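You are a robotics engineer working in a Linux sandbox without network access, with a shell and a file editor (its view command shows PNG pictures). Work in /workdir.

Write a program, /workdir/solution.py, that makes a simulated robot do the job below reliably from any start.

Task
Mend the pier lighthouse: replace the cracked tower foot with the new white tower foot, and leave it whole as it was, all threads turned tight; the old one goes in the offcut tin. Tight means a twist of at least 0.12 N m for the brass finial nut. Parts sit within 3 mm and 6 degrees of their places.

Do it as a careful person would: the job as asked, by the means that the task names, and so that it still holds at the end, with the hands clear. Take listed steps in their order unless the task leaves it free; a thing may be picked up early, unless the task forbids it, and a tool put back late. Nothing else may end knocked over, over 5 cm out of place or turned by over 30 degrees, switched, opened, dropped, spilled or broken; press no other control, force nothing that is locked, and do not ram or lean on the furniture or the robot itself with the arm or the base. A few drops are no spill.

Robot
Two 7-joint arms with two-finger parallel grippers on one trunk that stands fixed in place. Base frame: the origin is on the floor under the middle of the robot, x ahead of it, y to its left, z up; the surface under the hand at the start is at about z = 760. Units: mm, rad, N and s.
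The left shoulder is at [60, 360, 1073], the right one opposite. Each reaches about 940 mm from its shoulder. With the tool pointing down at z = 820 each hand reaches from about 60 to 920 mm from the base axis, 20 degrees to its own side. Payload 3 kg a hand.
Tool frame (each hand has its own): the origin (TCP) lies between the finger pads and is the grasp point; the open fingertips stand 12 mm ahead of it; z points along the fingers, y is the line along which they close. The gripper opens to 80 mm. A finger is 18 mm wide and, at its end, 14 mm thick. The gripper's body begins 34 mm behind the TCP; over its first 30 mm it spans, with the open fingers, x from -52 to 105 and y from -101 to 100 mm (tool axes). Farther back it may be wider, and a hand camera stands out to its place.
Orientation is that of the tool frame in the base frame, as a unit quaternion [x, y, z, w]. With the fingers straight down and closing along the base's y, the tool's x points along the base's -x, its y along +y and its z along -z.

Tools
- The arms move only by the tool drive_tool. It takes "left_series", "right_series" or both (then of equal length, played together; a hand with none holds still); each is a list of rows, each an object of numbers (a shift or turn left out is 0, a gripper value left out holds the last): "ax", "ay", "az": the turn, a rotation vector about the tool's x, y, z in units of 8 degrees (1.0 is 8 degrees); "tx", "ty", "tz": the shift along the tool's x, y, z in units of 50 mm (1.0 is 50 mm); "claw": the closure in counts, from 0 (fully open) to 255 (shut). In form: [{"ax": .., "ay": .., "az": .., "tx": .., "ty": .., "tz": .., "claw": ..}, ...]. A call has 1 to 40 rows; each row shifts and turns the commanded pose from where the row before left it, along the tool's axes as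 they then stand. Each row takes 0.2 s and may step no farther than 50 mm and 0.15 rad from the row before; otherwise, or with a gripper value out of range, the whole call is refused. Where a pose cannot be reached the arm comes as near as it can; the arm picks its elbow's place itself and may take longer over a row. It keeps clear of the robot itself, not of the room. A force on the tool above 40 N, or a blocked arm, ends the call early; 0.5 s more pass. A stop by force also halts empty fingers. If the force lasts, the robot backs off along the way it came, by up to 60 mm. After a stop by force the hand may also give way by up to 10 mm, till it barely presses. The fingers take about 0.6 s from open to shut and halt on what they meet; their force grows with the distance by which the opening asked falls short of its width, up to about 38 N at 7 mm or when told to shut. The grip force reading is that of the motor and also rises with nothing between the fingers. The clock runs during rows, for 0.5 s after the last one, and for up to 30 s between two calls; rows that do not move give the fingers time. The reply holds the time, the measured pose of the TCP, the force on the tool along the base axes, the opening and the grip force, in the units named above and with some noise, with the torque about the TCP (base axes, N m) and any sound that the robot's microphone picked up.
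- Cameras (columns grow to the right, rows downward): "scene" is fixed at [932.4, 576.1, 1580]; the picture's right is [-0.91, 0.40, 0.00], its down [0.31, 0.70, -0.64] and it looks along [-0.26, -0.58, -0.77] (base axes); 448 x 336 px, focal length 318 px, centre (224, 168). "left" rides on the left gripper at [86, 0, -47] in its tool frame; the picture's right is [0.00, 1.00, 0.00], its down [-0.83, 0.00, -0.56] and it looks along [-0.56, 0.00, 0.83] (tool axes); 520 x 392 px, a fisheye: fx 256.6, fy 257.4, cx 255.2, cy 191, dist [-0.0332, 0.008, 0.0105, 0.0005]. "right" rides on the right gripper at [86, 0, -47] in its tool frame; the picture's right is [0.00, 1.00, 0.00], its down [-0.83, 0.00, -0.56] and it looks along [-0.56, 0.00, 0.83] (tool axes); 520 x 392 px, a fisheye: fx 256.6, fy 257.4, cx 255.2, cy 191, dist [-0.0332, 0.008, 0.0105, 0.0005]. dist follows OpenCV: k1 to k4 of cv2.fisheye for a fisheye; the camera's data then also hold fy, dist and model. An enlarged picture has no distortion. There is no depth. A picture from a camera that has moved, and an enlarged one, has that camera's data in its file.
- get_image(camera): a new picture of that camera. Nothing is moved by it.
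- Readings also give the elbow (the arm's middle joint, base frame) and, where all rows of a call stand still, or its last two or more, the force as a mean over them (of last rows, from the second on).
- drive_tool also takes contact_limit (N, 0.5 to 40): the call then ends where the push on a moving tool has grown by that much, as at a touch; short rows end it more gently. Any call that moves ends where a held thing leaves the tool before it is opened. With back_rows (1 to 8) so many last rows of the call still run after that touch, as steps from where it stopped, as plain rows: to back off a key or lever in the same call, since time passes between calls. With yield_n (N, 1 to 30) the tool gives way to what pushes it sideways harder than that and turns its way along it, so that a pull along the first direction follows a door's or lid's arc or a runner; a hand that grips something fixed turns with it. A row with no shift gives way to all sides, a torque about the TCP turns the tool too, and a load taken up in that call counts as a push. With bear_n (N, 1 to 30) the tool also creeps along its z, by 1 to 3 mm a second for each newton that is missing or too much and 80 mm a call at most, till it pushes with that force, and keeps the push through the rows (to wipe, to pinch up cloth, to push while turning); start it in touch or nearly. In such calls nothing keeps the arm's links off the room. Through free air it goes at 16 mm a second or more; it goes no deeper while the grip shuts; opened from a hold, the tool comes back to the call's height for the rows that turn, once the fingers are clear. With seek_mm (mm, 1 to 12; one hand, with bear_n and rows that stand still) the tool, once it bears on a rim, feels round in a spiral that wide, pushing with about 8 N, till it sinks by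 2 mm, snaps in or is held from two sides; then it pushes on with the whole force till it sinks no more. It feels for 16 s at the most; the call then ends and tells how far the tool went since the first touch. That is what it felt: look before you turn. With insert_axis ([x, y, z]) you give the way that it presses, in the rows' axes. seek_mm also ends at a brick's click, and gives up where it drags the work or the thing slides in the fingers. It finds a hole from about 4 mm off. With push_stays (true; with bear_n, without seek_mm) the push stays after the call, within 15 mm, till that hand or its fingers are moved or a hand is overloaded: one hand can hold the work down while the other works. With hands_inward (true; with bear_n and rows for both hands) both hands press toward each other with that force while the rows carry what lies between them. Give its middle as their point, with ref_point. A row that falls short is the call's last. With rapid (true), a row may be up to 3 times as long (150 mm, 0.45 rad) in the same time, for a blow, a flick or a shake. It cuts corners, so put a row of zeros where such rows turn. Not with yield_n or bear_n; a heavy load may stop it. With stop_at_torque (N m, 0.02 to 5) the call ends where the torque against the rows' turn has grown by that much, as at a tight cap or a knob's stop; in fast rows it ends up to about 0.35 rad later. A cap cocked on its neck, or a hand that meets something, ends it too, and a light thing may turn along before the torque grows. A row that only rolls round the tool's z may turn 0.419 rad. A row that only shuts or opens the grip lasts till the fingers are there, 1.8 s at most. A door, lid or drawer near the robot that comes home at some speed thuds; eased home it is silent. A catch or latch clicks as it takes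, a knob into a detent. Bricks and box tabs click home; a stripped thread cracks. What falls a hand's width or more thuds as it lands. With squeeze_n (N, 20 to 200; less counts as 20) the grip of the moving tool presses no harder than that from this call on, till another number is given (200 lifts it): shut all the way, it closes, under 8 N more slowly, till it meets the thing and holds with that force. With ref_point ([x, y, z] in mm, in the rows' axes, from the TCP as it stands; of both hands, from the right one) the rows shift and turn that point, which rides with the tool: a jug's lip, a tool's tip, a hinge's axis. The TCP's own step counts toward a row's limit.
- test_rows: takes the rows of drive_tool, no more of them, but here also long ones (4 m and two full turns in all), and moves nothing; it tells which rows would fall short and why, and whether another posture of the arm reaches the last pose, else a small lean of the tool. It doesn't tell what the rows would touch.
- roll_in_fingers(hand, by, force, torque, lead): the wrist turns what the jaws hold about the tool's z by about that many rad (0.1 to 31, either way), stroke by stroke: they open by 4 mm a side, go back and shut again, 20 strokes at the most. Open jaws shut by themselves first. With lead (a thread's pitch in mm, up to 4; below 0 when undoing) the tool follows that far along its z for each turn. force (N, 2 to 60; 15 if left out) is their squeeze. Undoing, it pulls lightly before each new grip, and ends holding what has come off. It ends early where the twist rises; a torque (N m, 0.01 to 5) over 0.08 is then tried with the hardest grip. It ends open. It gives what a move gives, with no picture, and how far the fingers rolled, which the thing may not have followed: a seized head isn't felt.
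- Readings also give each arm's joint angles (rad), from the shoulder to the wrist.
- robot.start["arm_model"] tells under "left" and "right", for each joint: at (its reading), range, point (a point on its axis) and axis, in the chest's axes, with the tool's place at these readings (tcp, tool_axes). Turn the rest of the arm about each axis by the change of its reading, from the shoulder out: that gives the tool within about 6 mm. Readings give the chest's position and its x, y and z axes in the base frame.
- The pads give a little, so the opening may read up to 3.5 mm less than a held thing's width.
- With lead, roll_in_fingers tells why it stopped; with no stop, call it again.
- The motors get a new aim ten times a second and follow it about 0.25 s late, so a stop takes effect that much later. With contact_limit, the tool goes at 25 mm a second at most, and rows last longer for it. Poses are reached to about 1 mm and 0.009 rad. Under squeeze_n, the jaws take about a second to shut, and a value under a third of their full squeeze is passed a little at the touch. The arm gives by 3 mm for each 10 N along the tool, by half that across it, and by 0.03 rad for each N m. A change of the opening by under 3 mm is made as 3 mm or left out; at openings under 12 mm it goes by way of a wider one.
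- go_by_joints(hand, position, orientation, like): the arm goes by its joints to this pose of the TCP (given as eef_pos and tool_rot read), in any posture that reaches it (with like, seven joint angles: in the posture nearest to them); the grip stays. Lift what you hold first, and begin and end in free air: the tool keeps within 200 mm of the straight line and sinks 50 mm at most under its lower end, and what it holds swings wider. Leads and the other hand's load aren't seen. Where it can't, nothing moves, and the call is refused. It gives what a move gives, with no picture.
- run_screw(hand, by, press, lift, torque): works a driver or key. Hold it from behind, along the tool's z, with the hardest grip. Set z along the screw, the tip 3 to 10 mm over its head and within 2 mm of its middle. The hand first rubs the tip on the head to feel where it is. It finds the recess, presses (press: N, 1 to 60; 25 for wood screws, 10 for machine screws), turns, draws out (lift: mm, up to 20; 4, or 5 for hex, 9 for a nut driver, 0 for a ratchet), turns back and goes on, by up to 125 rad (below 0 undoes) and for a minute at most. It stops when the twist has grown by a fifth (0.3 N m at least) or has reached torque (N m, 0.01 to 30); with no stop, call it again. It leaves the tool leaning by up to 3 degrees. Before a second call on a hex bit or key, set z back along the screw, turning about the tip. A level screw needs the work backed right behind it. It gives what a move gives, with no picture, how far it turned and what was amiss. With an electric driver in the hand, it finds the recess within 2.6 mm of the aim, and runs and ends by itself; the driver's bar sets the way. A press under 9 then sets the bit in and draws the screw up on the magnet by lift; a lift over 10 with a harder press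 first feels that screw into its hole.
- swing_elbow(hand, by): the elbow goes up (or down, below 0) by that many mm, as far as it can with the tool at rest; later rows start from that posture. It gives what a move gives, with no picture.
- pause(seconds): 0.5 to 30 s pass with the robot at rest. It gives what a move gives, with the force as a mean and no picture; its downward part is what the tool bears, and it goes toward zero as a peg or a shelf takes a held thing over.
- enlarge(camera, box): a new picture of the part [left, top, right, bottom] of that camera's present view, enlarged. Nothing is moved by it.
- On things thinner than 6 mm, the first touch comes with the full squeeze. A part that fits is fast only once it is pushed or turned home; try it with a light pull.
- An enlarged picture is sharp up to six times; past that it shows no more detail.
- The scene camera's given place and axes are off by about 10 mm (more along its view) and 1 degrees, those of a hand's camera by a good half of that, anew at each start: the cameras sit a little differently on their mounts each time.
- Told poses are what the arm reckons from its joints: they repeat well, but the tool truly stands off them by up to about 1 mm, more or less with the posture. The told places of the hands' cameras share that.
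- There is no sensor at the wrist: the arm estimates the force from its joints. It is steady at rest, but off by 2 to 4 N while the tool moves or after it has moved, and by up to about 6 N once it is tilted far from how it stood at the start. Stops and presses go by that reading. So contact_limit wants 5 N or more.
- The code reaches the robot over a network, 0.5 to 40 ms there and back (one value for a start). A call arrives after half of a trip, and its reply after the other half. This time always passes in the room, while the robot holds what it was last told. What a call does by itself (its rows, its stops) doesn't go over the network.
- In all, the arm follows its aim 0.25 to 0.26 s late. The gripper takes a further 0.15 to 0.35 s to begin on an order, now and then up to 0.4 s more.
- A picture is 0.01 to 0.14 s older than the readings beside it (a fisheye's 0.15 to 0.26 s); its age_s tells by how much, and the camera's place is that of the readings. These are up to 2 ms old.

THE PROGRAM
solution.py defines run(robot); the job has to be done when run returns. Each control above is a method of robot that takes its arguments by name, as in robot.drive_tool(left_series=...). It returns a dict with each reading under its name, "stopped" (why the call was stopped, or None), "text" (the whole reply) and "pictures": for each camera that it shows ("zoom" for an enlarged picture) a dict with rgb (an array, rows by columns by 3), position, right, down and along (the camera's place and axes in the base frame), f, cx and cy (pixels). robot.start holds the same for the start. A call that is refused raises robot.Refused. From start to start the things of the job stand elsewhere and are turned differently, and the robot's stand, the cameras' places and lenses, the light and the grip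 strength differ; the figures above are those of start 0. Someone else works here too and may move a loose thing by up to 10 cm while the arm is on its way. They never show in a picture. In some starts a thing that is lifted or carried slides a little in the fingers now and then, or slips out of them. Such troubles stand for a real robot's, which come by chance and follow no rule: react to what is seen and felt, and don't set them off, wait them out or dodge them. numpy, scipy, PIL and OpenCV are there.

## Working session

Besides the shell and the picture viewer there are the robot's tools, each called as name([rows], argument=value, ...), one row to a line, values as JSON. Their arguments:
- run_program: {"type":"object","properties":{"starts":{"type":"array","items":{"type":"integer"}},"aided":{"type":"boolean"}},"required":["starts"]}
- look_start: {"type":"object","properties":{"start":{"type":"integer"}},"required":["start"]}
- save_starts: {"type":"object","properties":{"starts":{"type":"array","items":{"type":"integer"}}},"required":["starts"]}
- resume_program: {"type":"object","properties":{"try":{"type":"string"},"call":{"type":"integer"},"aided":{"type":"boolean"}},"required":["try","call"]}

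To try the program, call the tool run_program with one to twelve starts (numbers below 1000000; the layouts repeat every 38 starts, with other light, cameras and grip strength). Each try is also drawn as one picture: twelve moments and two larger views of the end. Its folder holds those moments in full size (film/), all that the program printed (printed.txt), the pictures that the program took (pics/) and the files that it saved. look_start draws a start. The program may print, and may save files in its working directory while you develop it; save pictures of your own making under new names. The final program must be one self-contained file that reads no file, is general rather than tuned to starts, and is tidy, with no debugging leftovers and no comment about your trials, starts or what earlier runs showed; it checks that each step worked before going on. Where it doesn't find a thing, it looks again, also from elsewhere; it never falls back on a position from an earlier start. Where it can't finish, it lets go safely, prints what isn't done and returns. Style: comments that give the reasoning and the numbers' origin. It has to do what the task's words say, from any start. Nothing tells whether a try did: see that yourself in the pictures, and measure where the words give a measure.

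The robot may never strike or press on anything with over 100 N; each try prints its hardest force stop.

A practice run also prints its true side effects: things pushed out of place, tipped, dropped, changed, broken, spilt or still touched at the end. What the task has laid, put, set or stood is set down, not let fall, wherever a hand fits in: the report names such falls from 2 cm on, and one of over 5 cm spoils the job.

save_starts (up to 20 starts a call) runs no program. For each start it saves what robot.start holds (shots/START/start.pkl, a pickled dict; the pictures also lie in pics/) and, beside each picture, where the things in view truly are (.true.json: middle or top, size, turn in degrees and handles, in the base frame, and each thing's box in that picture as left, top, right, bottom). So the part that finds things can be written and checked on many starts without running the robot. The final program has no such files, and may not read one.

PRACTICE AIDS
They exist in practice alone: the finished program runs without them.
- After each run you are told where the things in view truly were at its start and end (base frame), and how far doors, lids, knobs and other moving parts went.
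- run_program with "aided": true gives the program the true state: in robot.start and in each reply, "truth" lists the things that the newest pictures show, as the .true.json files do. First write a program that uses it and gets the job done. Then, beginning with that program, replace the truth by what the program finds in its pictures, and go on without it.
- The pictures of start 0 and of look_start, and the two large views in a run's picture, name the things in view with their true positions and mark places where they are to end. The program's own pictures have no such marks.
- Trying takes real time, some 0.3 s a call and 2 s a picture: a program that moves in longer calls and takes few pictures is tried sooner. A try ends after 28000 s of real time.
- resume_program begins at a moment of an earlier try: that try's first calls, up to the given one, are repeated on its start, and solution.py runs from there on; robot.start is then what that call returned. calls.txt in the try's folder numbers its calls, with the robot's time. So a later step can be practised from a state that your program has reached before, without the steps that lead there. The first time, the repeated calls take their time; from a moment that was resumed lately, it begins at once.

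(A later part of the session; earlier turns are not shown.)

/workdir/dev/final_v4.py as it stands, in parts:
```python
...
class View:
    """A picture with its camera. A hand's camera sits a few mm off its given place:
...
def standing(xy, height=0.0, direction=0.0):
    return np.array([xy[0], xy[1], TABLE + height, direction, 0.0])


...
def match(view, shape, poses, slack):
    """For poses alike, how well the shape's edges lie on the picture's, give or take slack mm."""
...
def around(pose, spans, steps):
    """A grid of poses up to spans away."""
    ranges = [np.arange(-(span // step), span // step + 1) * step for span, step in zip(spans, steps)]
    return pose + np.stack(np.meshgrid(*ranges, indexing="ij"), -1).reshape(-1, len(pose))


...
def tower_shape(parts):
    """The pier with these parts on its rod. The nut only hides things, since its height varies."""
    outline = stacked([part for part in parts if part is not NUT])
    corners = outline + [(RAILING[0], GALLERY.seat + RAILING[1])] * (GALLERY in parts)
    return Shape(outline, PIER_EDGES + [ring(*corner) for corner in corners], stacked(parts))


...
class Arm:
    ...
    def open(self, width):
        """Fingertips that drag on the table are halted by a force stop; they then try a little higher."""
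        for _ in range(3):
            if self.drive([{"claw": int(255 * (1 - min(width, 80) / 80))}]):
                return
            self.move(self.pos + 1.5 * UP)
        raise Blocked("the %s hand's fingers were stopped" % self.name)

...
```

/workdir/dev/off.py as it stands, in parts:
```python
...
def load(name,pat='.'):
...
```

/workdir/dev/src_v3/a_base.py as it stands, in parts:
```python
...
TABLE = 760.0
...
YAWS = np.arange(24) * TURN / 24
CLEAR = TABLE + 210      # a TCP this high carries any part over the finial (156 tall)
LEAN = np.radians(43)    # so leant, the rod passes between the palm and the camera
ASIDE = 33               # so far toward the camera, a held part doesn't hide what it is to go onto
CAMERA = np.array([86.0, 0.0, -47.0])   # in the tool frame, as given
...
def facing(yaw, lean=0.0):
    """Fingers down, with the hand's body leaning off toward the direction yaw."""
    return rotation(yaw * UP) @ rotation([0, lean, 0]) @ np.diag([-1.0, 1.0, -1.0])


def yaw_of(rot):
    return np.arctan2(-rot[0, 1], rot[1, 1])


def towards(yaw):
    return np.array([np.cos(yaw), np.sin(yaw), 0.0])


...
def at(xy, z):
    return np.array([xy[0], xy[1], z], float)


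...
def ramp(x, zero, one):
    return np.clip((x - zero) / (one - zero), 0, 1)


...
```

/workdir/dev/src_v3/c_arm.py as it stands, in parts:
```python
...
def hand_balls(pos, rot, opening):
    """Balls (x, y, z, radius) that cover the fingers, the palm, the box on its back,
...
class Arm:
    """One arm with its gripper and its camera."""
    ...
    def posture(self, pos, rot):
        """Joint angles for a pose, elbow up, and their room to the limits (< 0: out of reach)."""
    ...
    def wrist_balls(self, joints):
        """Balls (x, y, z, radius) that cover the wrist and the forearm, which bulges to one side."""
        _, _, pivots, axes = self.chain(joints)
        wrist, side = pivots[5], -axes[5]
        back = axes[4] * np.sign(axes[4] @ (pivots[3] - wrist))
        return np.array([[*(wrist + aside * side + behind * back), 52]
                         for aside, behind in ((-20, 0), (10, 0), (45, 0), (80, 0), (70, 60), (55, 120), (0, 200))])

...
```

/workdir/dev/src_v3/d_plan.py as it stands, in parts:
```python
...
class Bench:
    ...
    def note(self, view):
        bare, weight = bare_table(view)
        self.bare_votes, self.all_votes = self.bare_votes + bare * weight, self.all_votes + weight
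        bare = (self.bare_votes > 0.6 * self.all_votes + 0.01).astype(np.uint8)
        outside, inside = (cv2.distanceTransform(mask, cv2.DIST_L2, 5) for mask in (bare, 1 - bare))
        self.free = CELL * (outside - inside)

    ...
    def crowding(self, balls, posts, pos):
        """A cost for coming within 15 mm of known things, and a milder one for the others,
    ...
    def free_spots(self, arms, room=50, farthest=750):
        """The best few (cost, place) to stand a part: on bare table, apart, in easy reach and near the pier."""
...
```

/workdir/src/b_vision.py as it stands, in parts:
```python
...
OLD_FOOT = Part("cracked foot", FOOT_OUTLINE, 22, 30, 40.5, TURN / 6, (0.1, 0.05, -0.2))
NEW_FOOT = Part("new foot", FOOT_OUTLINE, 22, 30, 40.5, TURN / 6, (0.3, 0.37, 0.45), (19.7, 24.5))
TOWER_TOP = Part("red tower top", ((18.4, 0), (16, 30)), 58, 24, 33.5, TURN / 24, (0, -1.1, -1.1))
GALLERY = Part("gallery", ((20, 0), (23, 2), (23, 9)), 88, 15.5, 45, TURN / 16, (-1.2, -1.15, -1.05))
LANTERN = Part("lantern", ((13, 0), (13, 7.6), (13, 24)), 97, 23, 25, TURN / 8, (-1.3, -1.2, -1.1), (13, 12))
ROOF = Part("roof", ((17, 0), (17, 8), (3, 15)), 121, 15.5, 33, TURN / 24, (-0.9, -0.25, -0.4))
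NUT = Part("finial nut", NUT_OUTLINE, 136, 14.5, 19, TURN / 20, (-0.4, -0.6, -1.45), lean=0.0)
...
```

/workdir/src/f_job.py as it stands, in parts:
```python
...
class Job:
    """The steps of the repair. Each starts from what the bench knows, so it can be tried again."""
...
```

View /workdir/dev/sheet4130c.png

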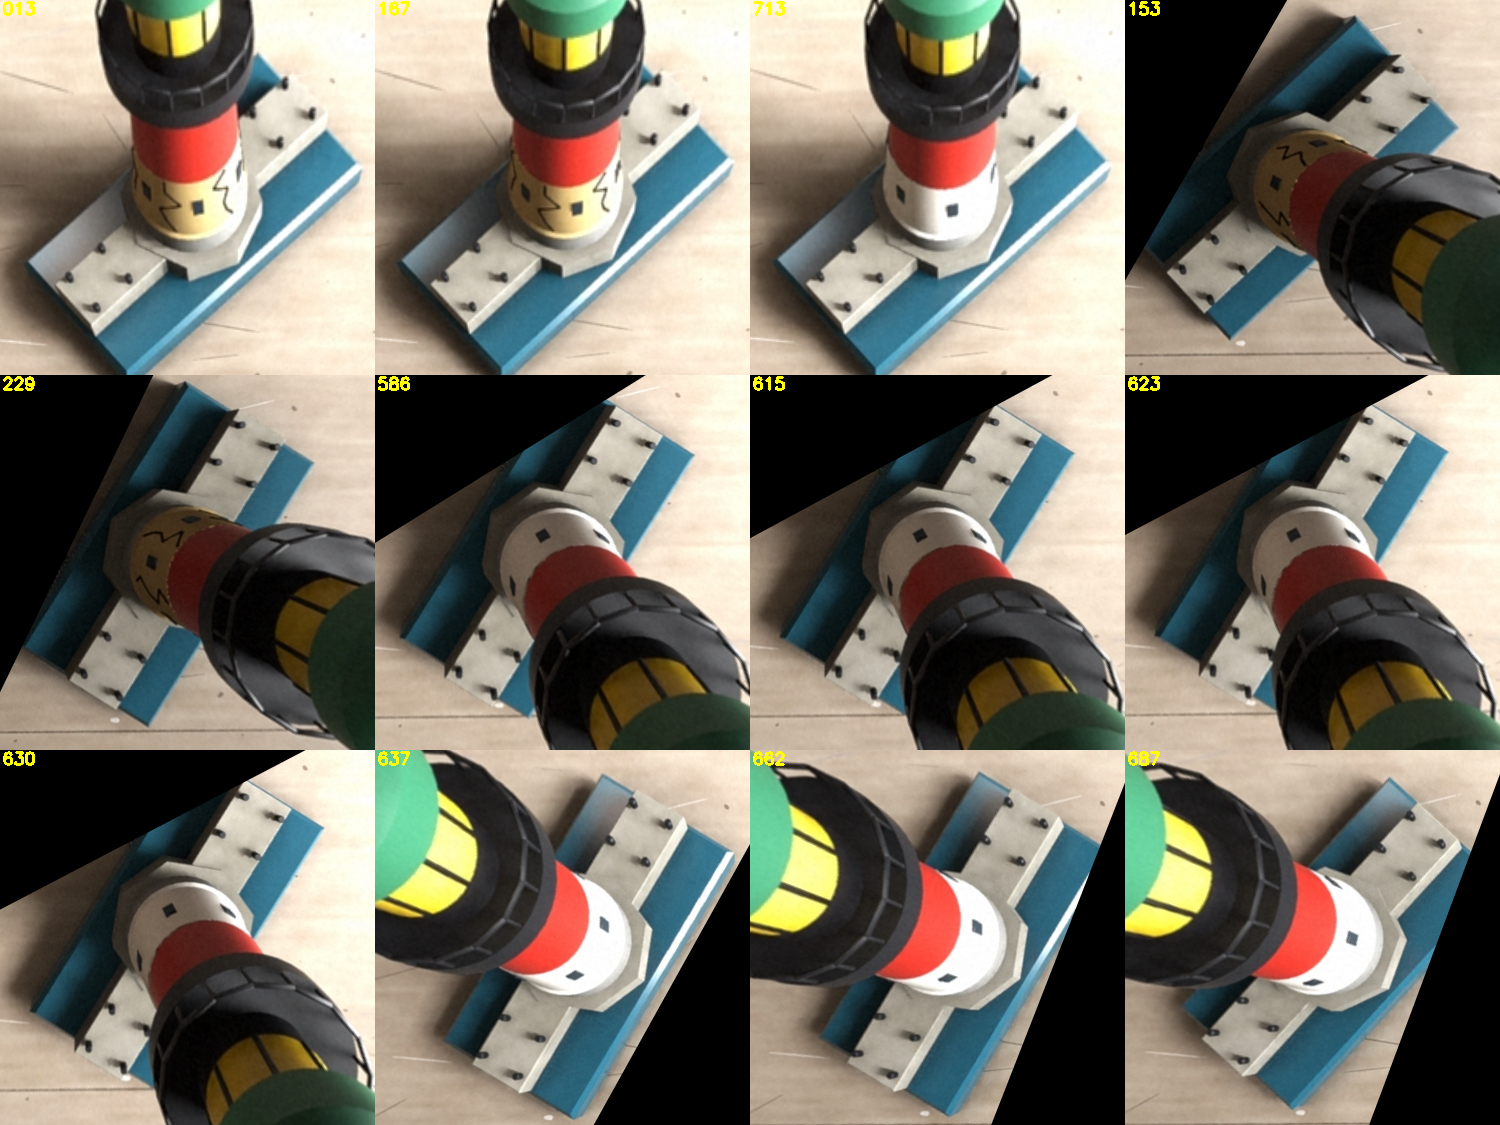

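```bash
cd /workdir && cat > dev/head4130.py <<'EOF'
import json,sys,numpy as np,cv2
sys.path.insert(0,'/workdir/dev')
import final_v4 as S
from PIL import Image
d='runs/045_start4130/pics/'
names="061 070 075 080 088 097 105 114 122 130 138 146 153 167 182 190 195 199 207 215 223 229 293 576 586 630 637 645 654 662 670 679 687 700".split()
for n in names:
    j=json.load(open(d+n+'_zoom.json'))
    j['rgb']=np.array(Image.open(d+n+'_zoom.png').convert('RGB'))
    v=S.View(j)
    sh=S.tower_shape([S.OLD_FOOT,*S.UPPER_PARTS])
    best=None
    for a in np.radians(np.arange(-60,-20,2)):
        poses=S.around(S.standing((663,-142),0,a),(12,12,12,0,0),(2,2,3,1,1))
        m=S.match(v,sh,poses,1.4)
        if best is None or m.max()>best[0]: best=(m.max(),poses[m.argmax()])
    print(n,round(float(best[0]),2),best[1][:3].round(0),round(np.degrees(best[1][3])))
EOF
timeout 300 python dev/head4130.py
cat > solution.py <<'EOF'
def run(robot):
    r = robot.get_image(camera="right")
    for t in r["truth"]:
        if any(w in str(t) for w in ("pier", "nut", "cracked")):
            print(t)
EOF
```

```text
061 0.7 [ 659. -144.  760.] -48
070 0.67 [ 661. -140.  760.] -48
075 0.67 [ 659. -138.  763.] -48
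080 0.67 [ 661. -140.  760.] -48
088 0.65 [ 659. -140.  763.] -48
097 0.65 [ 661. -140.  760.] -46
105 0.65 [ 661. -140.  760.] -48
114 0.68 [ 661. -140.  760.] -46
122 0.67 [ 661. -140.  760.] -46
130 0.68 [ 661. -140.  760.] -46
138 0.7 [ 661. -140.  760.] -46
146 0.71 [ 661. -140.  760.] -46
153 0.63 [ 665. -138.  763.] -48
167 0.58 [ 661. -142.  760.] -46
182 0.68 [ 659. -142.  763.] -46
190 0.74 [ 661. -138.  763.] -48
195 0.7 [ 661. -140.  760.] -48
199 0.73 [ 661. -138.  763.] -48
207 0.69 [ 661. -140.  760.] -32
215 0.69 [ 661. -140.  760.] -32
223 0.68 [ 661. -140.  760.] -32
229 0.63 [ 665. -138.  763.] -32
293 0.96 [ 663. -142.  763.] -32
576 0.71 [ 661. -140.  760.] -32
586 0.64 [ 667. -138.  763.] -32
630 0.71 [ 667. -140.  763.] -32
637 0.73 [ 661. -148.  763.] -30
645 0.69 [ 661. -150.  766.] -30
654 0.67 [ 661. -150.  766.] -30
662 0.67 [ 661. -150.  766.] -30
670 0.69 [ 661. -148.  763.] -30
679 0.69 [ 661. -148.  763.] -32
687 0.66 [ 661. -150.  763.] -42
700 0.66 [ 663. -146.  760.] -48
```

resume_program(try="045_start4130", call=179, aided=true)

```text
start 4130: the program ran to its end; ended at 261 s after 1 calls; force stops 0; side effects: none; picture: runs/046_start4130/film.png
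truly, at the start (base frame, mm): model pier middle [663.0, -142.0, 832.0], turned -48.0 degrees; white tower foot middle [534.0, -14.0, 778.0], turned -83.0 degrees; red tower top middle [663.0, -142.0, 833.0], turned -48.0 degrees; black gallery middle [663.0, -142.0, 856.0], turned -48.0 degrees; yellow lantern middle [663.0, -142.0, 869.0], turned -48.0 degrees; green roof middle [663.0, -142.0, 888.0], turned -48.0 degrees; brass finial nut middle [663.0, -142.0, 906.0], turned -48.0 degrees; cracked tower foot middle [663.0, -142.0, 800.0], turned -48.0 degrees; offcut tin top [600.0, -610.0, 761.0], turned -90.0 degrees; cork sanding block middle [540.0, -450.0, 772.0], turned -82.0 degrees; dusting brush middle [515.0, -620.0, 776.0], turned -87.0 degrees; tiny jet middle [540.0, -278.0, 764.0], turned -90.0 degrees; spare runner middle [540.0, -280.0, 762.0], turned -90.0 degrees; offcut tin middle [600.0, -610.0, 774.0], turned -96.0 degrees; frigate hull middle [530.0, 140.0, 769.0], turned -93.0 degrees; destroyer hull middle [600.0, 150.0, 769.0], turned -78.0 degrees
truly, at the end (base frame, mm): model pier middle [664.0, -141.0, 832.0], turned 147.0 degrees; white tower foot middle [534.0, -14.0, 778.0], turned -83.0 degrees; red tower top middle [664.0, -142.0, 833.0], turned 137.0 degrees; black gallery middle [664.0, -142.0, 856.0], turned 137.0 degrees; yellow lantern middle [664.0, -142.0, 869.0], turned 137.0 degrees; green roof middle [664.0, -142.0, 888.0], turned 137.0 degrees; brass finial nut middle [664.0, -141.0, 911.0], turned -93.0 degrees; cracked tower foot middle [664.0, -142.0, 800.0], turned 137.0 degrees; offcut tin top [600.0, -610.0, 761.0], turned -90.0 degrees; tiny tow tractor middle [847.0, -165.0, 763.0], turned -90.0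 degrees; tiny jet middle [540.0, -278.0, 764.0], turned -90.0 degrees; spare runner middle [540.0, -280.0, 762.0], turned -90.0 degrees; tiny folded-wing radar plane middle [855.0, -97.0, 772.0], turned -90.0 degrees; sprue stub middle [851.0, -176.0, 762.0], turned -90.0 degrees; tiny tow tractor middle [857.0, -145.0, 764.0], turned -90.0 degrees; tiny narrow delta jet middle [847.0, -64.0, 769.0], turned -90.0 degrees
{'name': 'model pier', 'centre': [664.0, -141.0, 832.0], 'size': [130.0, 64.0, 145.0], 'yaw': 147.0, 'tilt': 0, 'foot_top_z': [760.0, 905.0]}
{'name': 'brass finial nut', 'centre': [664.0, -141.0, 911.0], 'size': [20.0, 20.0, 20.0], 'yaw': -93.0, 'tilt': 0, 'foot_top_z': [901.0, 921.0]}
{'name': 'cracked tower foot', 'centre': [664.0, -142.0, 800.0], 'size': [44.0, 44.0, 36.0], 'yaw': 137.0, 'tilt': 0, 'foot_top_z': [782.0, 818.0]}
```

```bash
cd /workdir && cat > solution.py <<'EOF'
import numpy as np
def run(robot):
    def show(tag, r0):
        r = robot.get_image(camera="right")
        out = [(t["name"][:9], t["centre"], t["yaw"], t["tilt"]) for t in r["truth"] if any(w in t["name"] for w in ("pier", "nut", "cracked"))]
        print(tag, r0.get("stopped"), np.round(r0["right_eef_pos"], 1), r0["right_ft_force"], r0["right_ft_torque"], r0["right_finger_gap"], out)
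    show("start", robot.start)
    show("press", robot.drive_tool(right_series=[{"tz": 2.1 / 50}]))
    for i in range(7):
        show(i, robot.drive_tool(right_series=[{"az": -np.degrees(5.1) / 8 / 13, "tz": -0.65 / 50 / 13}] * 2))
EOF
```

```text
(no output)
```

resume_program(try="045_start4130", call=174, aided=true)

```text
start 4130: the program ran to its end; ended at 261 s after 17 calls; force stops 0; side effects: lh finial is still touched; picture: runs/047_start4130/film.png
truly, at the start (base frame, mm): model pier middle [663.0, -142.0, 832.0], turned -48.0 degrees; white tower foot middle [534.0, -14.0, 778.0], turned -83.0 degrees; red tower top middle [663.0, -142.0, 833.0], turned -48.0 degrees; black gallery middle [663.0, -142.0, 856.0], turned -48.0 degrees; yellow lantern middle [663.0, -142.0, 869.0], turned -48.0 degrees; green roof middle [663.0, -142.0, 888.0], turned -48.0 degrees; brass finial nut middle [663.0, -142.0, 906.0], turned -48.0 degrees; cracked tower foot middle [663.0, -142.0, 800.0], turned -48.0 degrees; offcut tin top [600.0, -610.0, 761.0], turned -90.0 degrees; cork sanding block middle [540.0, -450.0, 772.0], turned -82.0 degrees; dusting brush middle [515.0, -620.0, 776.0], turned -87.0 degrees; tiny jet middle [540.0, -278.0, 764.0], turned -90.0 degrees; spare runner middle [540.0, -280.0, 762.0], turned -90.0 degrees; offcut tin middle [600.0, -610.0, 774.0], turned -96.0 degrees; frigate hull middle [530.0, 140.0, 769.0], turned -93.0 degrees; destroyer hull middle [600.0, 150.0, 769.0], turned -78.0 degrees
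truly, at the end (base frame, mm): model pier middle [664.0, -141.0, 832.0], turned 60.0 degrees; white tower foot middle [534.0, -14.0, 778.0], turned -83.0 degrees; red tower top middle [663.0, -141.0, 833.0], turned 54.0 degrees; black gallery middle [663.0, -141.0, 856.0], turned 54.0 degrees; yellow lantern middle [663.0, -141.0, 869.0], turned 54.0 degrees; green roof middle [663.0, -141.0, 888.0], turned 54.0 degrees; brass finial nut middle [664.0, -141.0, 912.0], turned -46.0 degrees; cracked tower foot middle [663.0, -141.0, 800.0], turned 54.0 degrees; offcut tin top [600.0, -610.0, 761.0], turned -90.0 degrees; tiny tow tractor middle [847.0, -165.0, 763.0], turned -90.0 degrees; tiny jet middle [540.0, -278.0, 764.0], turned -90.0 degrees; spare runner middle [540.0, -280.0, 762.0], turned -90.0 degrees; tiny folded-wing radar plane middle [855.0, -97.0, 772.0], turned -90.0 degrees; sprue stub middle [851.0, -176.0, 762.0], turned -90.0 degrees; tiny tow tractor middle [857.0, -145.0, 764.0], turned -90.0 degrees; tiny narrow delta jet middle [847.0, -64.0, 769.0], turned -90.0 degrees
start None [ 664.5 -141.5  915.3] [2.7, 0.5, -1.3] [-0.16, 0.29, -0.07] 19.0 [('model pie', [664.0, -141.0, 832.0], -48.0, 0), ('brass fin', [664.0, -141.0, 911.0], 72.0, 0), ('cracked t', [664.0, -141.0, 800.0], -48.0, 0)]
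press None [ 664.6 -141.5  915.3] [1.2, -0.2, 2.6] [-0.17, 0.31, -0.05] 19.0 [('model pie', [664.0, -141.0, 832.0], -48.0, 0), ('brass fin', [664.0, -141.0, 911.0], 72.0, 0), ('cracked t', [664.0, -141.0, 800.0], -48.0, 0)]
0 None [ 664.9 -141.6  914.4] [1.9, 0.9, 1.0] [-0.12, 0.18, -0.08] 18.8 [('model pie', [665.0, -141.0, 832.0], -33.0, 0), ('brass fin', [665.0, -141.0, 911.0], 87.0, 0), ('cracked t', [665.0, -141.0, 800.0], -34.0, 0)]
1 None [ 664.5 -141.6  914. ] [-0.3, -0.4, -0.3] [0.0, 0.02, -0.05] 19.0 [('model pie', [664.0, -141.0, 832.0], -9.0, 0), ('brass fin', [664.0, -141.0, 911.0], 111.0, 0), ('cracked t', [664.0, -141.0, 800.0], -13.0, 0)]
2 None [ 665.  -141.6  913.7] [-0.2, 1.5, -0.4] [-0.19, 0.08, -0.12] 18.8 [('model pie', [665.0, -141.0, 832.0], 19.0, 0), ('brass fin', [665.0, -141.0, 911.0], 138.0, 0), ('cracked t', [665.0, -141.0, 800.0], 13.0, 0)]
3 None [ 665.  -141.7  915.2] [-0.8, 1.0, -1.1] [-0.21, -0.1, -0.14] 18.8 [('model pie', [664.0, -141.0, 832.0], 60.0, 0), ('brass fin', [664.0, -141.0, 912.0], 179.0, 0), ('cracked t', [663.0, -141.0, 800.0], 54.0, 0)]
4 None [ 664.7 -141.8  914.5] [0.8, 0.9, -0.8] [-0.19, -0.02, -0.04] 18.8 [('model pie', [664.0, -141.0, 832.0], 60.0, 0), ('brass fin', [663.0, -141.0, 911.0], -136.0, 0), ('cracked t', [663.0, -141.0, 800.0], 54.0, 0)]
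5 None [ 664.6 -141.7  915. ] [-1.1, 1.2, -1.2] [-0.16, -0.09, -0.14] 18.8 [('model pie', [664.0, -141.0, 832.0], 60.0, 0), ('brass fin', [663.0, -141.0, 912.0], -91.0, 0), ('cracked t', [663.0, -141.0, 800.0], 54.0, 0)]
6 None [ 664.7 -141.9  915.1] [1.6, 3.2, 0.5] [-0.12, 0.08, -0.08] 18.8 [('model pie', [664.0, -141.0, 833.0], 60.0, 0), ('brass fin', [664.0, -142.0, 912.0], -46.0, 0), ('cracked t', [663.0, -141.0, 800.0], 54.0, 0)]
```

save_starts(starts=[4121])

```text
shots/4121: start.pkl, pics/000_scene.true.json, pics/000_right.true.json, pics/000_left.true.json
```

```bash
cd /workdir && cat > solution.py <<'EOF'
import numpy as np
def run(robot):
    def show(tag, r0):
        r = robot.get_image(camera="right")
        out = [(t["name"][:9], t["centre"], t["yaw"], t["tilt"]) for t in r["truth"] if any(w in t["name"] for w in ("pier", "nut", "cracked"))]
        print(tag, r0.get("stopped"), np.round(r0["right_eef_pos"], 1), r0["right_ft_force"], r0["right_ft_torque"], r0["right_finger_gap"], out)
    show("lift7", robot.drive_tool(right_series=[{"tz": -7 / 50}]))
    show("still", robot.drive_tool(right_series=[{"tz": 0}]))
    show("lift22", robot.drive_tool(right_series=[{"tz": -15 / 50}]))
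EOF
```

```text
(no output)
```

resume_program(try="045_start4130", call=174, aided=true)

```text
start 4130: the program ran to its end; ended at 255 s after 6 calls; force stops 0; side effects: lh finial is still touched; picture: runs/049_start4130/film.png
truly, at the start (base frame, mm): model pier middle [663.0, -142.0, 832.0], turned -48.0 degrees; white tower foot middle [534.0, -14.0, 778.0], turned -83.0 degrees; red tower top middle [663.0, -142.0, 833.0], turned -48.0 degrees; black gallery middle [663.0, -142.0, 856.0], turned -48.0 degrees; yellow lantern middle [663.0, -142.0, 869.0], turned -48.0 degrees; green roof middle [663.0, -142.0, 888.0], turned -48.0 degrees; brass finial nut middle [663.0, -142.0, 906.0], turned -48.0 degrees; cracked tower foot middle [663.0, -142.0, 800.0], turned -48.0 degrees; offcut tin top [600.0, -610.0, 761.0], turned -90.0 degrees; cork sanding block middle [540.0, -450.0, 772.0], turned -82.0 degrees; dusting brush middle [515.0, -620.0, 776.0], turned -87.0 degrees; tiny jet middle [540.0, -278.0, 764.0], turned -90.0 degrees; spare runner middle [540.0, -280.0, 762.0], turned -90.0 degrees; offcut tin middle [600.0, -610.0, 774.0], turned -96.0 degrees; frigate hull middle [530.0, 140.0, 769.0], turned -93.0 degrees; destroyer hull middle [600.0, 150.0, 769.0], turned -78.0 degrees
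truly, at the end (base frame, mm): model pier middle [664.0, -141.0, 832.0], turned -47.0 degrees; white tower foot middle [534.0, -14.0, 778.0], turned -83.0 degrees; red tower top middle [664.0, -141.0, 833.0], turned -47.0 degrees; black gallery middle [664.0, -141.0, 856.0], turned -47.0 degrees; yellow lantern middle [664.0, -141.0, 869.0], turned -47.0 degrees; green roof middle [664.0, -141.0, 888.0], turned -47.0 degrees; brass finial nut middle [664.0, -141.0, 933.0], turned 72.0 degrees; cracked tower foot middle [664.0, -141.0, 800.0], turned -47.0 degrees; offcut tin top [600.0, -610.0, 761.0], turned -90.0 degrees; tiny jet middle [540.0, -278.0, 764.0], turned -90.0 degrees; spare runner middle [540.0, -280.0, 762.0], turned -90.0 degrees; tiny folded-wing radar plane middle [855.0, -97.0, 772.0], turned -90.0 degrees; tiny narrow delta jet middle [847.0, -64.0, 769.0], turned -90.0 degrees; sprue stub middle [858.0, -135.0, 762.0], turned -90.0 degrees; sprue corner middle [847.0, -237.0, 762.0], turned -90.0 degrees; tiny short-winged fighter middle [848.0, -26.0, 768.0], turned -90.0 degrees
lift7 None [ 664.8 -141.4  923.4] [0.7, 0.0, -1.4] [-0.13, 0.1, -0.12] 19.0 [('model pie', [664.0, -141.0, 832.0], -47.0, 0), ('brass fin', [664.0, -141.0, 919.0], 72.0, 0), ('cracked t', [664.0, -141.0, 800.0], -47.0, 0)]
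still None [ 664.5 -141.3  922.8] [0.7, 0.0, -1.3] [-0.13, 0.1, -0.11] 19.0 [('model pie', [664.0, -141.0, 832.0], -47.0, 0), ('brass fin', [664.0, -141.0, 918.0], 72.0, 0), ('cracked t', [664.0, -141.0, 800.0], -47.0, 0)]
lift22 None [ 664.5 -141.5  937.8] [0.1, 1.4, -1.5] [-0.21, 0.1, -0.21] 19.0 [('model pie', [664.0, -141.0, 832.0], -47.0, 0), ('brass fin', [664.0, -141.0, 933.0], 72.0, 0), ('cracked t', [664.0, -141.0, 800.0], -47.0, 0)]
```

```bash
cd /workdir && cp dev/final_v4.py solution.py; ls dev | tr '\n' ' '; cat dev/build.sh dev/ed.py; ls runs/045_start4121/pics | grep png | tr '\n' ' '; cat runs/045_start4121/pics/$(ls runs/045_start4121/pics | grep right.json | sed -n 2p)
```

```text
a3.py a4.py a5.py aided_job.py build.sh c1.py c2.py c3.py c4.py calls.py clr.py d1.py d2.py diag428.py diag429.py drift.py drops.py e1.py e10.py e2.py e3.py e4.py e5.py e6.py e7.py e8.py e9.py ed.py f1.py fault.py fault2.py final_v1.py final_v2.py final_v3.py final_v4.py fl.py fl1.py fl2.py fl3.py fl4.py fl5.py flip.py fliptest.py footplan.py footplan2.py fs.sh g1.py g2.py geo.py h1.py h2.py h3.py hd.py head2.py head4130.py headtest.py headtest3.py kin.py layouts.py lib0.py m4003.png mc.py mc2.py mfoot.png mkset.py mont.py n3008.png nut.py nut2.py o1.py o2.py off.py p1.py p2.py p3.py plansim.py pr.sh q2.py q3.py q4.py q5.py q6.py q7.py s2.py sc.py sheet4130.png sheet4130.py sheet4130b.png sheet4130b.py sheet4130c.png sheet4130c.py showlog.py spy.py src_before_flip src_before_rim src_v2 src_v3 sum.sh t1.py t2.py t3.py t3008.py t4.py t418.py t5.py tabletouch.py tcrowd.py tight.py tq.py ts.py v vis0.py vis1.py w.py w0.py w1.py w2.py w3.py w4.py x1.py x2.py x3.py x_lean.py x_roll.py #!/bin/bash
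cd /workdir; cat src/a_base.py src/b_vision.py src/b2_fit.py src/b3_shapes.py src/b4_find.py src/c_arm.py src/d_plan.py src/e_survey.py src/f_job.py "$@" > solution.py; python3 -m py_compile solution.py && wc -l solution.py; python3 -m pyflakes solution.py 2>/dev/null | head
def edit(p,*pairs):
    p='/workdir/src/'+p+'.py'; s=open(p).read()
    for a,b in pairs:
        if isinstance(a,tuple):
            i=s.index(a[0]); j=s.index(a[1],i) if a[1] else len(s); s=s[:i]+b+s[j:]
        else:
            assert s.count(a)==1,(p,a,s.count(a)); s=s.replace(a,b)
    open(p,'w').write(s)
000_left.png 000_right.png 000_scene.png 010_right.png 013_zoom.png 020_zoom.png 025_zoom.png 030_zoom.png 034_zoom.png 045_left.png 047_zoom.png 054_zoom.png 059_zoom.png 063_zoom.png 068_zoom.png 080_right.png 082_zoom.png 089_zoom.png 097_zoom.png 103_zoom.png 108_zoom.png 116_zoom.png 125_zoom.png 133_zoom.png 141_zoom.png 149_zoom.png 157_zoom.png 165_zoom.png 173_zoom.png 180_zoom.png 196_zoom.png 203_zoom.png 221_zoom.png 229_zoom.png 250_zoom.png 262_zoom.png 287_zoom.png 299_zoom.png 316_zoom.png 323_zoom.png 341_zoom.png 350_zoom.png 365_zoom.png 374_zoom.png 383_zoom.png 394_zoom.png 404_zoom.png 412_zoom.png 422_zoom.png 432_zoom.png 444_zoom.png 452_right.png 454_zoom.png 461_right.png 463_zoom.png 469_zoom.png 485_zoom.png 492_zoom.png 508_zoom.png 515_zoom.png 531_zoom.png 538_zoom.png 554_zoom.png 561_zoom.png 577_zoom.png 584_zoom.png 600_zoom.png 607_zoom.png 623_zoom.png 630_zoom.png 645_zoom.png 653_zoom.png 668_zoom.png 675_zoom.png 691_zoom.png 698_zoom.png 713_zoom.png 721_zoom.png 736_zoom.png 743_zoom.png 759_zoom.png 766_zoom.png 781_zoom.png {"position": [606.8, -163.0, 1077.3], "right": [-0.0011, 1.0, -0.0018], "down": [0.8279, 0.002, 0.5609], "along": [0.5609, -0.0009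, -0.8279], "f": 256.6, "cx": 255.2, "cy": 191.0, "fy": 257.4, "dist": [-0.0332, 0.008, 0.0105, 0.0005], "model": "fisheye", "age_s": 0.181}
```

```bash
cd /workdir && cat dev/plansim.py; cat dev/spy.py | head -80; cat dev/w.py; cat dev/fault.py
```

```text
import sys; sys.path.insert(0,'/workdir/dev')
from off import *
import multiprocessing as mp
O=types.ModuleType('O'); O.__dict__.update(S.__dict__); exec(open('/workdir/dev/src_before_flip/d_plan.py').read(),O.__dict__)
class Rb: pass
def boxes(T):
    out=[]
    for n,t in T.items():
        if 'centre' in t and 'size' in t and 'foot_top_z' in t and n not in [*NAMES.values(),'model pier','offcut tin'] and t['foot_top_z'][1]>762 and t['foot_top_z'][0]>750:
            out.append((n,np.array([*t['centre'][:2],760]),np.array([t['size'][0]/2,t['size'][1]/2,85 if 'carrier' in n else t['foot_top_z'][1]-760]),rotation(np.radians(t.get('yaw',0))*UP)))
    return out
def one(r):
    L=pickle.load(open('/workdir/runs/%s/log.pkl'%r,'rb')); rb=Rb(); rb.start=L[0][1]; job=Job(rb); B=boxes(L[-1][3])
    k=[i for i,l in enumerate(L) if l[0].startswith('take_off')][0]; T=L[k][3]; V=job.first_views+[v for v in loadr(r,'look_over') if v.i<k]; res=[]
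    for cls in (O.Bench,Bench):
        b=cls(); [b.note(v) for v in V]; b.pier,b.tin=tpose(T,'model pier'),tpose(T,'offcut tin'); b.places[NEW_FOOT]=tpose(T,NAMES[NEW_FOOT]); arm=job.arms[0]; rec=[]; t0=time.process_time()
        def st(part,opts):
            pos,rot=b.stance(arm,part,opts); j,room=arm.posture(pos,rot); balls=np.vstack([hand_balls(pos,rot,part.width+14),arm.wrist_balls(j)])
            d=min(((norm(np.maximum(abs((balls[:,:3]-c)@R)-h,0))-balls[:,3]).min(),n) for n,c,h,R in B)
            P=b.posts(part)[2*(norm(pos[:2]-b.pier[:2])<10):]; kn=(np.hypot(np.maximum(norm(balls[:,None,:2]-P[:,:2])-P[:,2],0),np.maximum(balls[:,2:3]-TABLE-P[:,3],0))-balls[:,3:]).min()
            rec.append((d[0],kn,room,d[1][:14]+'/'+part.name[:5])); return pos,rot
        yaw=0
        for part in UPPER_PARTS[::-1]:
            _,rot=st(part,turns(at(b.pier,TABLE+part.seat+part.grip),yaw,part.lean)); yaw=yaw_of(rot) if part is not NUT else yaw
            pos,_=st(part,[o for c,s in b.free_spots([arm]) for o in turns(at(s,TABLE+part.grip),yaw_of(rot),part.lean,cost=c)]); b.places[part]=standing(pos)
        if norm(b.tin[:2]-arm.shoulder[:2])<REACH: st(OLD_FOOT,turns(at(b.tin,TABLE+30),b.tin[3]+np.pi/2,LEAN))
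        else: st(OLD_FOOT,[o for c,s in b.free_spots(job.arms,80) for o in turns(at(s,TABLE+30),yaw,LEAN,cost=c)])
        for part in [NEW_FOOT,*UPPER_PARTS]:
            st(part,[o for lean in (0.0,LEAN/2,LEAN) for o in turns(at(b.places[part],TABLE+part.grip),yaw,lean,cost=6*(lean!=part.lean))]); del b.places[part]
        res.append('unk %3d %3d known %3d room %.2f %-20s %2ds'%(*sorted(x[0] for x in rec)[0:3:2],min(x[1] for x in rec),min(x[2] for x in rec),min(rec)[3],time.process_time()-t0))
    return '%2d %s | %s'%(int(r.split('start')[1])%38,*res)
runs={}
for f in sorted(glob.glob('/workdir/runs/02[3-9]_*/log.pkl')+glob.glob('/workdir/runs/03[0-8]_*/log.pkl')):
    r=f.split('/')[3]; s=int(r.split('start')[1]); runs[(s%38, s if s%38 in (0,17,37) else 0)]=r
sel=[r for k,r in sorted(runs.items()) if len(sys.argv)<2 or k[0] in (0,17,37)]
def safe(r):
    try: return one(r)
    except Exception as e: return r+' '+repr(e)[:80]
with mp.Pool(2) as p:
    for l in p.imap(safe,sel): print(l,flush=True)


import pickle, time, traceback, sys, functools
np.set_printoptions(precision=2, suppress=True, linewidth=200)
NAMES = {OLD_FOOT: 'cracked tower foot', NEW_FOOT: 'white tower foot', TOWER_TOP: 'red tower top', GALLERY: 'black gallery', LANTERN: 'yellow lantern', ROOF: 'green roof', NUT: 'brass finial nut'}
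HOOK = []
class Spy:
    def __init__(s, robot):
        s.r = robot; s.start = robot.start; s.Refused = robot.Refused; s.log = []; s.truth = {}; s.last = robot.start; s.note('start', {}, robot.start)
    def note(s, name, k, rep):
        if 'left_eef_pos' in rep: s.last = rep
        f = sys._getframe(); tag = []; part = ''
        while f:
            if isinstance(f.f_locals.get('self'), (Job, Eyes)):
                tag.append(f.f_code.co_name); part = getattr(f.f_locals.get('part'), 'name', part)
            f = f.f_back
        s.tag = '/'.join(tag[::-1][1:]) + ':' + part
        for t in rep.get('truth') or []:
            n = t['name'] + ('' if 'centre' in t else '_top'); o = s.truth.get(n)
            if o and n in [*NAMES.values(), 'model pier', 'offcut tin']:
                c = np.array(t['centre'])
                if 'put_back' not in s.tag and norm(c - o['centre']) > 6 and min(norm(c - s.last[h + '_eef_pos']) for h in ('left', 'right')) > 25: print('  ** JUMP', len(s.log), s.tag, n, o['centre'], c, t.get('tilt'))
            s.truth[n] = t
        s.log.append((s.tag, {a: b for a, b in rep.items() if a != 'truth'}, {a: b for a, b in s.last.items() if a not in ('pictures', 'text', 'truth', 'arm_model')}, dict(s.truth), name, {a: (len(b) if 'series' in a else b) for a, b in k.items()}))
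        if rep.get('heard') or name == 'go_by_joints' or (rep.get('stopped') and k.get('contact_limit') != 9 and name != 'roll_in_fingers'): print('  !', len(s.log) - 1, s.tag, name, rep.get('heard'), str(rep.get('stopped'))[:100])
        return rep
    def __getattr__(s, name):
        def f(**k):
            for h in HOOK: h(s, name, k)
            try: return s.note(name, k, getattr(s.r, name)(**k))
            except s.Refused as e: print('  ! refused', name, e, k.get('position')); raise
        return f
def say(*a): print('%3d %5.1f' % (len(SPY.log) - 1, SPY.last['time']), *a)
def tru(n):
    t = SPY.truth.get(NAMES.get(n, n)); return np.array([*t['centre'][:2], t['foot_top_z'][0], t['yaw'], t['tilt']]) if t else np.zeros(5)
def deg(p): return p * [1, 1, 1, 57.3, 57.3]
def after(cls, name, show):
    old = getattr(cls, name)
    def new(*a, **k):
        r = old(*a, **k); show(r, *a, **k); return r
    setattr(cls, name, new)
FITS = []
_fit, _held = fit, held_pose
def fit(*a, **k):
    r = _fit(*a, **k); FITS.append((len(SPY.log) - 1, sys._getframe(1).f_code.co_name, SPY.tag, *r))
    if FITS[-1][1] in ('find_part', 'find_oblong', 'discard', 'unscrew') or (FITS[-1][1] != 'held_pose' and r[1] < 0.4): say('  fit', FITS[-1][1], deg(r[0]).round(), '%.2f' % r[1])
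    return r
def held_pose(view, part):
    p, sc = r = _held(view, part); say('held', part.name, (placed(part.grip * UP, p)[0] - view.pos) @ facing(p[3]), 'tilt %.1f (%d) score %.2f' % (p[4] * 57.3, tru(part)[4], sc)); return r
after(Eyes, 'calibrate_on', lambda r, s, v, *a: say('calibrated', v.arm.name, v.arm.mount, deg(r)))
after(Eyes, 'survey', lambda r, s, *a: say('survey', deg(s.bench.pier) - tru('model pier'), deg(s.bench.tin) - tru('offcut tin')))
after(Eyes, 'find_part', lambda r, s, p, n: say('found', p.name, deg(s.bench.places[p]).round() if p in s.bench.places else 'on rod', tru(p)))
after(Job, 'approach', lambda r, s, arm, p, *a: say('at', SPY.tag, r[0].round(), round(yaw_of(r[1]) * 57.3), 'j4 %.2f' % arm.joints[3]))

after(Job, 'put_on', lambda r, s, p: say('ON', p.name, (tru(p) - tru('model pier') - [0, 0, p.seat, 0, 0]), 'mod %.0f' % wrap((tru(p) - tru('model pier'))[3], np.degrees(p.repeat)), 'pier', deg(s.bench.pier).round()))
_run = run
def run(robot):
    global SPY
    out = sys.stdout; sys.stdout = open('out.txt', 'w', buffering=1); SPY = Spy(robot); t = time.process_time()
    try: _run(SPY)
    except Exception: print(traceback.format_exc()[-1200:])
    finally: say('cpu', time.process_time() - t); pickle.dump(SPY.log, open('log.pkl', 'wb')); pickle.dump(FITS, open('fits.pkl', 'wb')); sys.stdout = out

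def _rel(): return '%d/%d' % (wrap(tru(NUT)[3] - tru('model pier')[3], 360), tru('model pier')[3])
after(Arm, 'wind', lambda r, s, *a: print('w[%s%s]' % (_rel(), ' T' if r else SPY.last['stopped'] or ''), end=' '))
after(Job, 'withdraw', lambda r, s: say('END', _rel(), 'pier', tru('model pier')[:2] - SPY.log[0][3]['model pier']['centre'][:2], tru('model pier')[3] - SPY.log[0][3]['model pier']['yaw'], 'mod', [round(wrap((tru(p) - tru('model pier'))[3], np.degrees(p.repeat))) for p in (NEW_FOOT, GALLERY, LANTERN)]))

import re
def layout(): return min(LAYOUTS, key=lambda k: norm(np.array(SPY.log[0][3]['model pier']['centre'][:2]) - LAYOUTS[k]))
COUNT = {}
def inject(s, name, k):
    if name != 'drive_tool': return
    for pat, nth in FAULTS.get(layout(), ()):
        if re.search(pat, s.tag):
            COUNT[pat] = COUNT.get(pat, 0) + 1
            if COUNT[pat] == nth:
                key = [a for a in k if 'series' in a][0]; say('DROP', s.tag, s.last[key[:-6] + 'eef_pos'])
                s.r.drive_tool(**{key: [{'claw': 40}]}); s.r.drive_tool(**{key: [{'claw': 255}]})
HOOK.append(inject)
def probe(job):
    for n in (0, 2, 4, 7, 10, 14, 21):
        job.grip_nut(0); h, t = job.bench.pier[3], tru(NUT)[3] - tru('model pier')[3]
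        job.turn_nut(-0.1, n * GIVE); job.eyes.watch_tower(job.arm)
        say('probe', n, 'pier turned %.2f' % (job.bench.pier[3] - h), 'nut', tru(NUT)[3] - tru('model pier')[3] - t)
        if job.bench.pier[3] - h < 0.03: break
_steps = Job.steps
def steps(s):
    L = _steps(s); P = [('probe', lambda: probe(s), None)]
    return L[:1] + P + L[1:-1] + P + L[-1:] if layout() in PROBE else L
Job.steps = steps
```

```bash
cd /workdir && cat > dev/loop4121.py <<'EOF'
import sys,json,pickle,glob,time
sys.path.insert(0,'/workdir')
from solution import *
from PIL import Image
np.set_printoptions(precision=1,suppress=True,linewidth=200)
class Rb: pass
rb=Rb(); rb.start=pickle.load(open('/workdir/shots/4121/start.pkl','rb'))
def setup():
    job=Job(rb); b=job.bench
    for v in job.first_views: b.note(v)
    d='/workdir/runs/045_start4121/pics/'
    for n in "010_right 045_left 080_right 452_right 461_right".split():
        j=json.load(open(d+n+'.json')); j['rgb']=np.array(Image.open(d+n+'.png').convert('RGB'))
        name=n[4:]; a=Arm(rb,name)
        A0=View(rb.start['pictures'][name]).told_axes; A=View(j).told_axes
        a.rot=A@A0.T@a.rot; a.pos=np.array(j['position'])-a.rot@CAMERA
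        b.note(View(j,a))
    b.pier=standing((787,-187),0,np.radians(-35)); b.tin=standing((850,310),0,np.radians(90))
    b.stack=[NEW_FOOT,TOWER_TOP]
    b.places={GALLERY:standing((660,-120)),LANTERN:standing((641,-522)),ROOF:standing((621,-420)),NUT:standing((722,-319)),OLD_FOOT:standing((850,305))}
    j=json.load(open(d+'432_zoom.json')); j['rgb']=np.zeros((5,5,3))
    job.rod_yaw=yaw_of(View(j).told_axes@View(rb.start['pictures']['right']).told_axes.T@job.arm.rot)
    return job
def costs(b,arm,part,pos,rot):
    posts=b.posts(part); joints,room=arm.posture(pos,rot)
    if room>0: room=min(room,arm.posture(at(pos+ASIDE*towards(yaw_of(rot)),CLEAR),rot)[1])
    return np.array([b.crowding(hand_balls(pos,rot,part.width+14),posts,pos),10*ramp(room,.6,0)**3+99*(room<=0),3*b.crowding(arm.wrist_balls(joints),posts,pos)])
if __name__=='__main__':
    job=setup(); b,arm=job.bench,job.arm; print('rod yaw',np.degrees(job.rod_yaw))
    for y in YAWS:
        print(round(np.degrees(y)),*[costs(b,arm,GALLERY,at((660,-120),TABLE+15.5),facing(y,l)) for l in (0,LEAN/2,LEAN)])
    del b.places[GALLERY]
    for c,s in b.free_spots([arm]):
        print(round(c,2),s,[round(min(costs(b,arm,GALLERY,at(s,TABLE+15.5),facing(y,l)).sum() for y in YAWS),1) for l in (0,LEAN)])
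EOF
python dev/loop4121.py
```

```text
rod yaw -75.1620635608629
0 [4.2 0.  0. ] [3.9 0.  0. ] [ 90.9 109.    2.6]
15 [4.2 0.  0. ] [5.2 0.  0. ] [ 18.7 109.    0. ]
30 [4.5 0.  0. ] [5.7 0.  0. ] [ 52.7 109.    0. ]
45 [2.6 0.  0. ] [4.6 0.  0. ] [ 16. 109.   0.]
60 [1.1 0.  0. ] [3.3 0.  0. ] [  6.9 109.    1.7]
75 [0. 0. 0.] [1.8 0.  0. ] [6.  0.  2.9]
90 [1.2 0.  0. ] [2.5 0.  0. ] [6.  0.  3.9]
105 [3.1 0.  0. ] [2.1 0.  0. ] [6.  0.  4.7]
120 [3.1 0.  0. ] [3.2 0.  0. ] [6.  0.  5.3]
135 [2.5 0.  0. ] [4.3 0.  3. ] [6.  0.  5.7]
150 [25.  0.  0.] [4.5 0.  4.5] [6.  0.  5.7]
165 [7.9 0.  0. ] [5.3 0.  6.1] [6.  0.  4.9]
180 [4.2 0.  0. ] [4.6 0.  7.9] [6.  0.  4.7]
195 [4.2 0.  0. ] [4.  0.  9.2] [ 6.   8.7 18. ]
210 [3.4 0.  0. ] [ 2.8  0.  10.2] [ 6.   0.3 13. ]
225 [2.6 0.2 0. ] [ 1.2  0.  10.6] [ 6.   0.  10.3]
240 [0.9 1.8 0. ] [0.6 0.9 9.4] [ 5.3  0.  11.5]
255 [3.3 1.  0. ] [1.8 0.1 8. ] [ 8.   0.  12.5]
270 [5.6 0.1 0. ] [5.7 0.  6.7] [27.5  0.  12.5]
285 [5.1 0.  0. ] [4.  0.  5.4] [40.8  0.  11.9]
300 [4.3 0.  0. ] [2.5 0.  0.5] [38.6  0.   0. ]
315 [2.7 0.  0. ] [2. 0. 0.] [315.4   0.    0. ]
330 [2. 0. 0.] [0.6 0.  0. ] [1914.5    0.     0. ]
345 [4. 0. 0.] [2.8 0.  0. ] [659.7 109.    0. ]
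3.62 [780. -20.] [np.float64(1.4), np.float64(5.0)]
3.75 [800. -20.] [np.float64(109.0), np.float64(1.9)]
4.04 [780.   0.] [np.float64(109.0), np.float64(5.1)]
4.09 [800. -40.] [np.float64(109.0), np.float64(2.4)]
4.17 [760.   0.] [np.float64(0.3), np.float64(6.0)]
4.37 [800.   0.] [np.float64(109.0), np.float64(3.7)]
4.62 [780.  20.] [np.float64(109.0), np.float64(4.9)]
4.87 [ 660. -140.] [np.float64(0.4), np.float64(6.0)]
4.97 [800.  20.] [np.float64(109.0), np.float64(3.9)]
5.15 [760.  20.] [np.float64(1.4), np.float64(6.0)]
5.21 [760. -20.] [np.float64(0.4), np.float64(6.0)]
5.31 [780.  40.] [np.float64(109.0), np.float64(4.6)]
5.49 [820.   0.] [np.float64(109.0), np.float64(2.8)]
5.66 [820. -20.] [np.float64(109.0), np.float64(3.8)]
5.76 [ 660. -360.] [np.float64(0.0), np.float64(0.3)]
5.77 [ 660. -120.] [np.float64(0.0), np.float64(8.9)]
5.88 [800.  40.] [np.float64(109.0), np.float64(2.7)]
5.89 [760.  40.] [np.float64(109.0), np.float64(6.0)]
5.89 [820.  20.] [np.float64(109.0), np.float64(3.1)]
6.08 [780.  60.] [np.float64(109.0), np.float64(4.9)]
```

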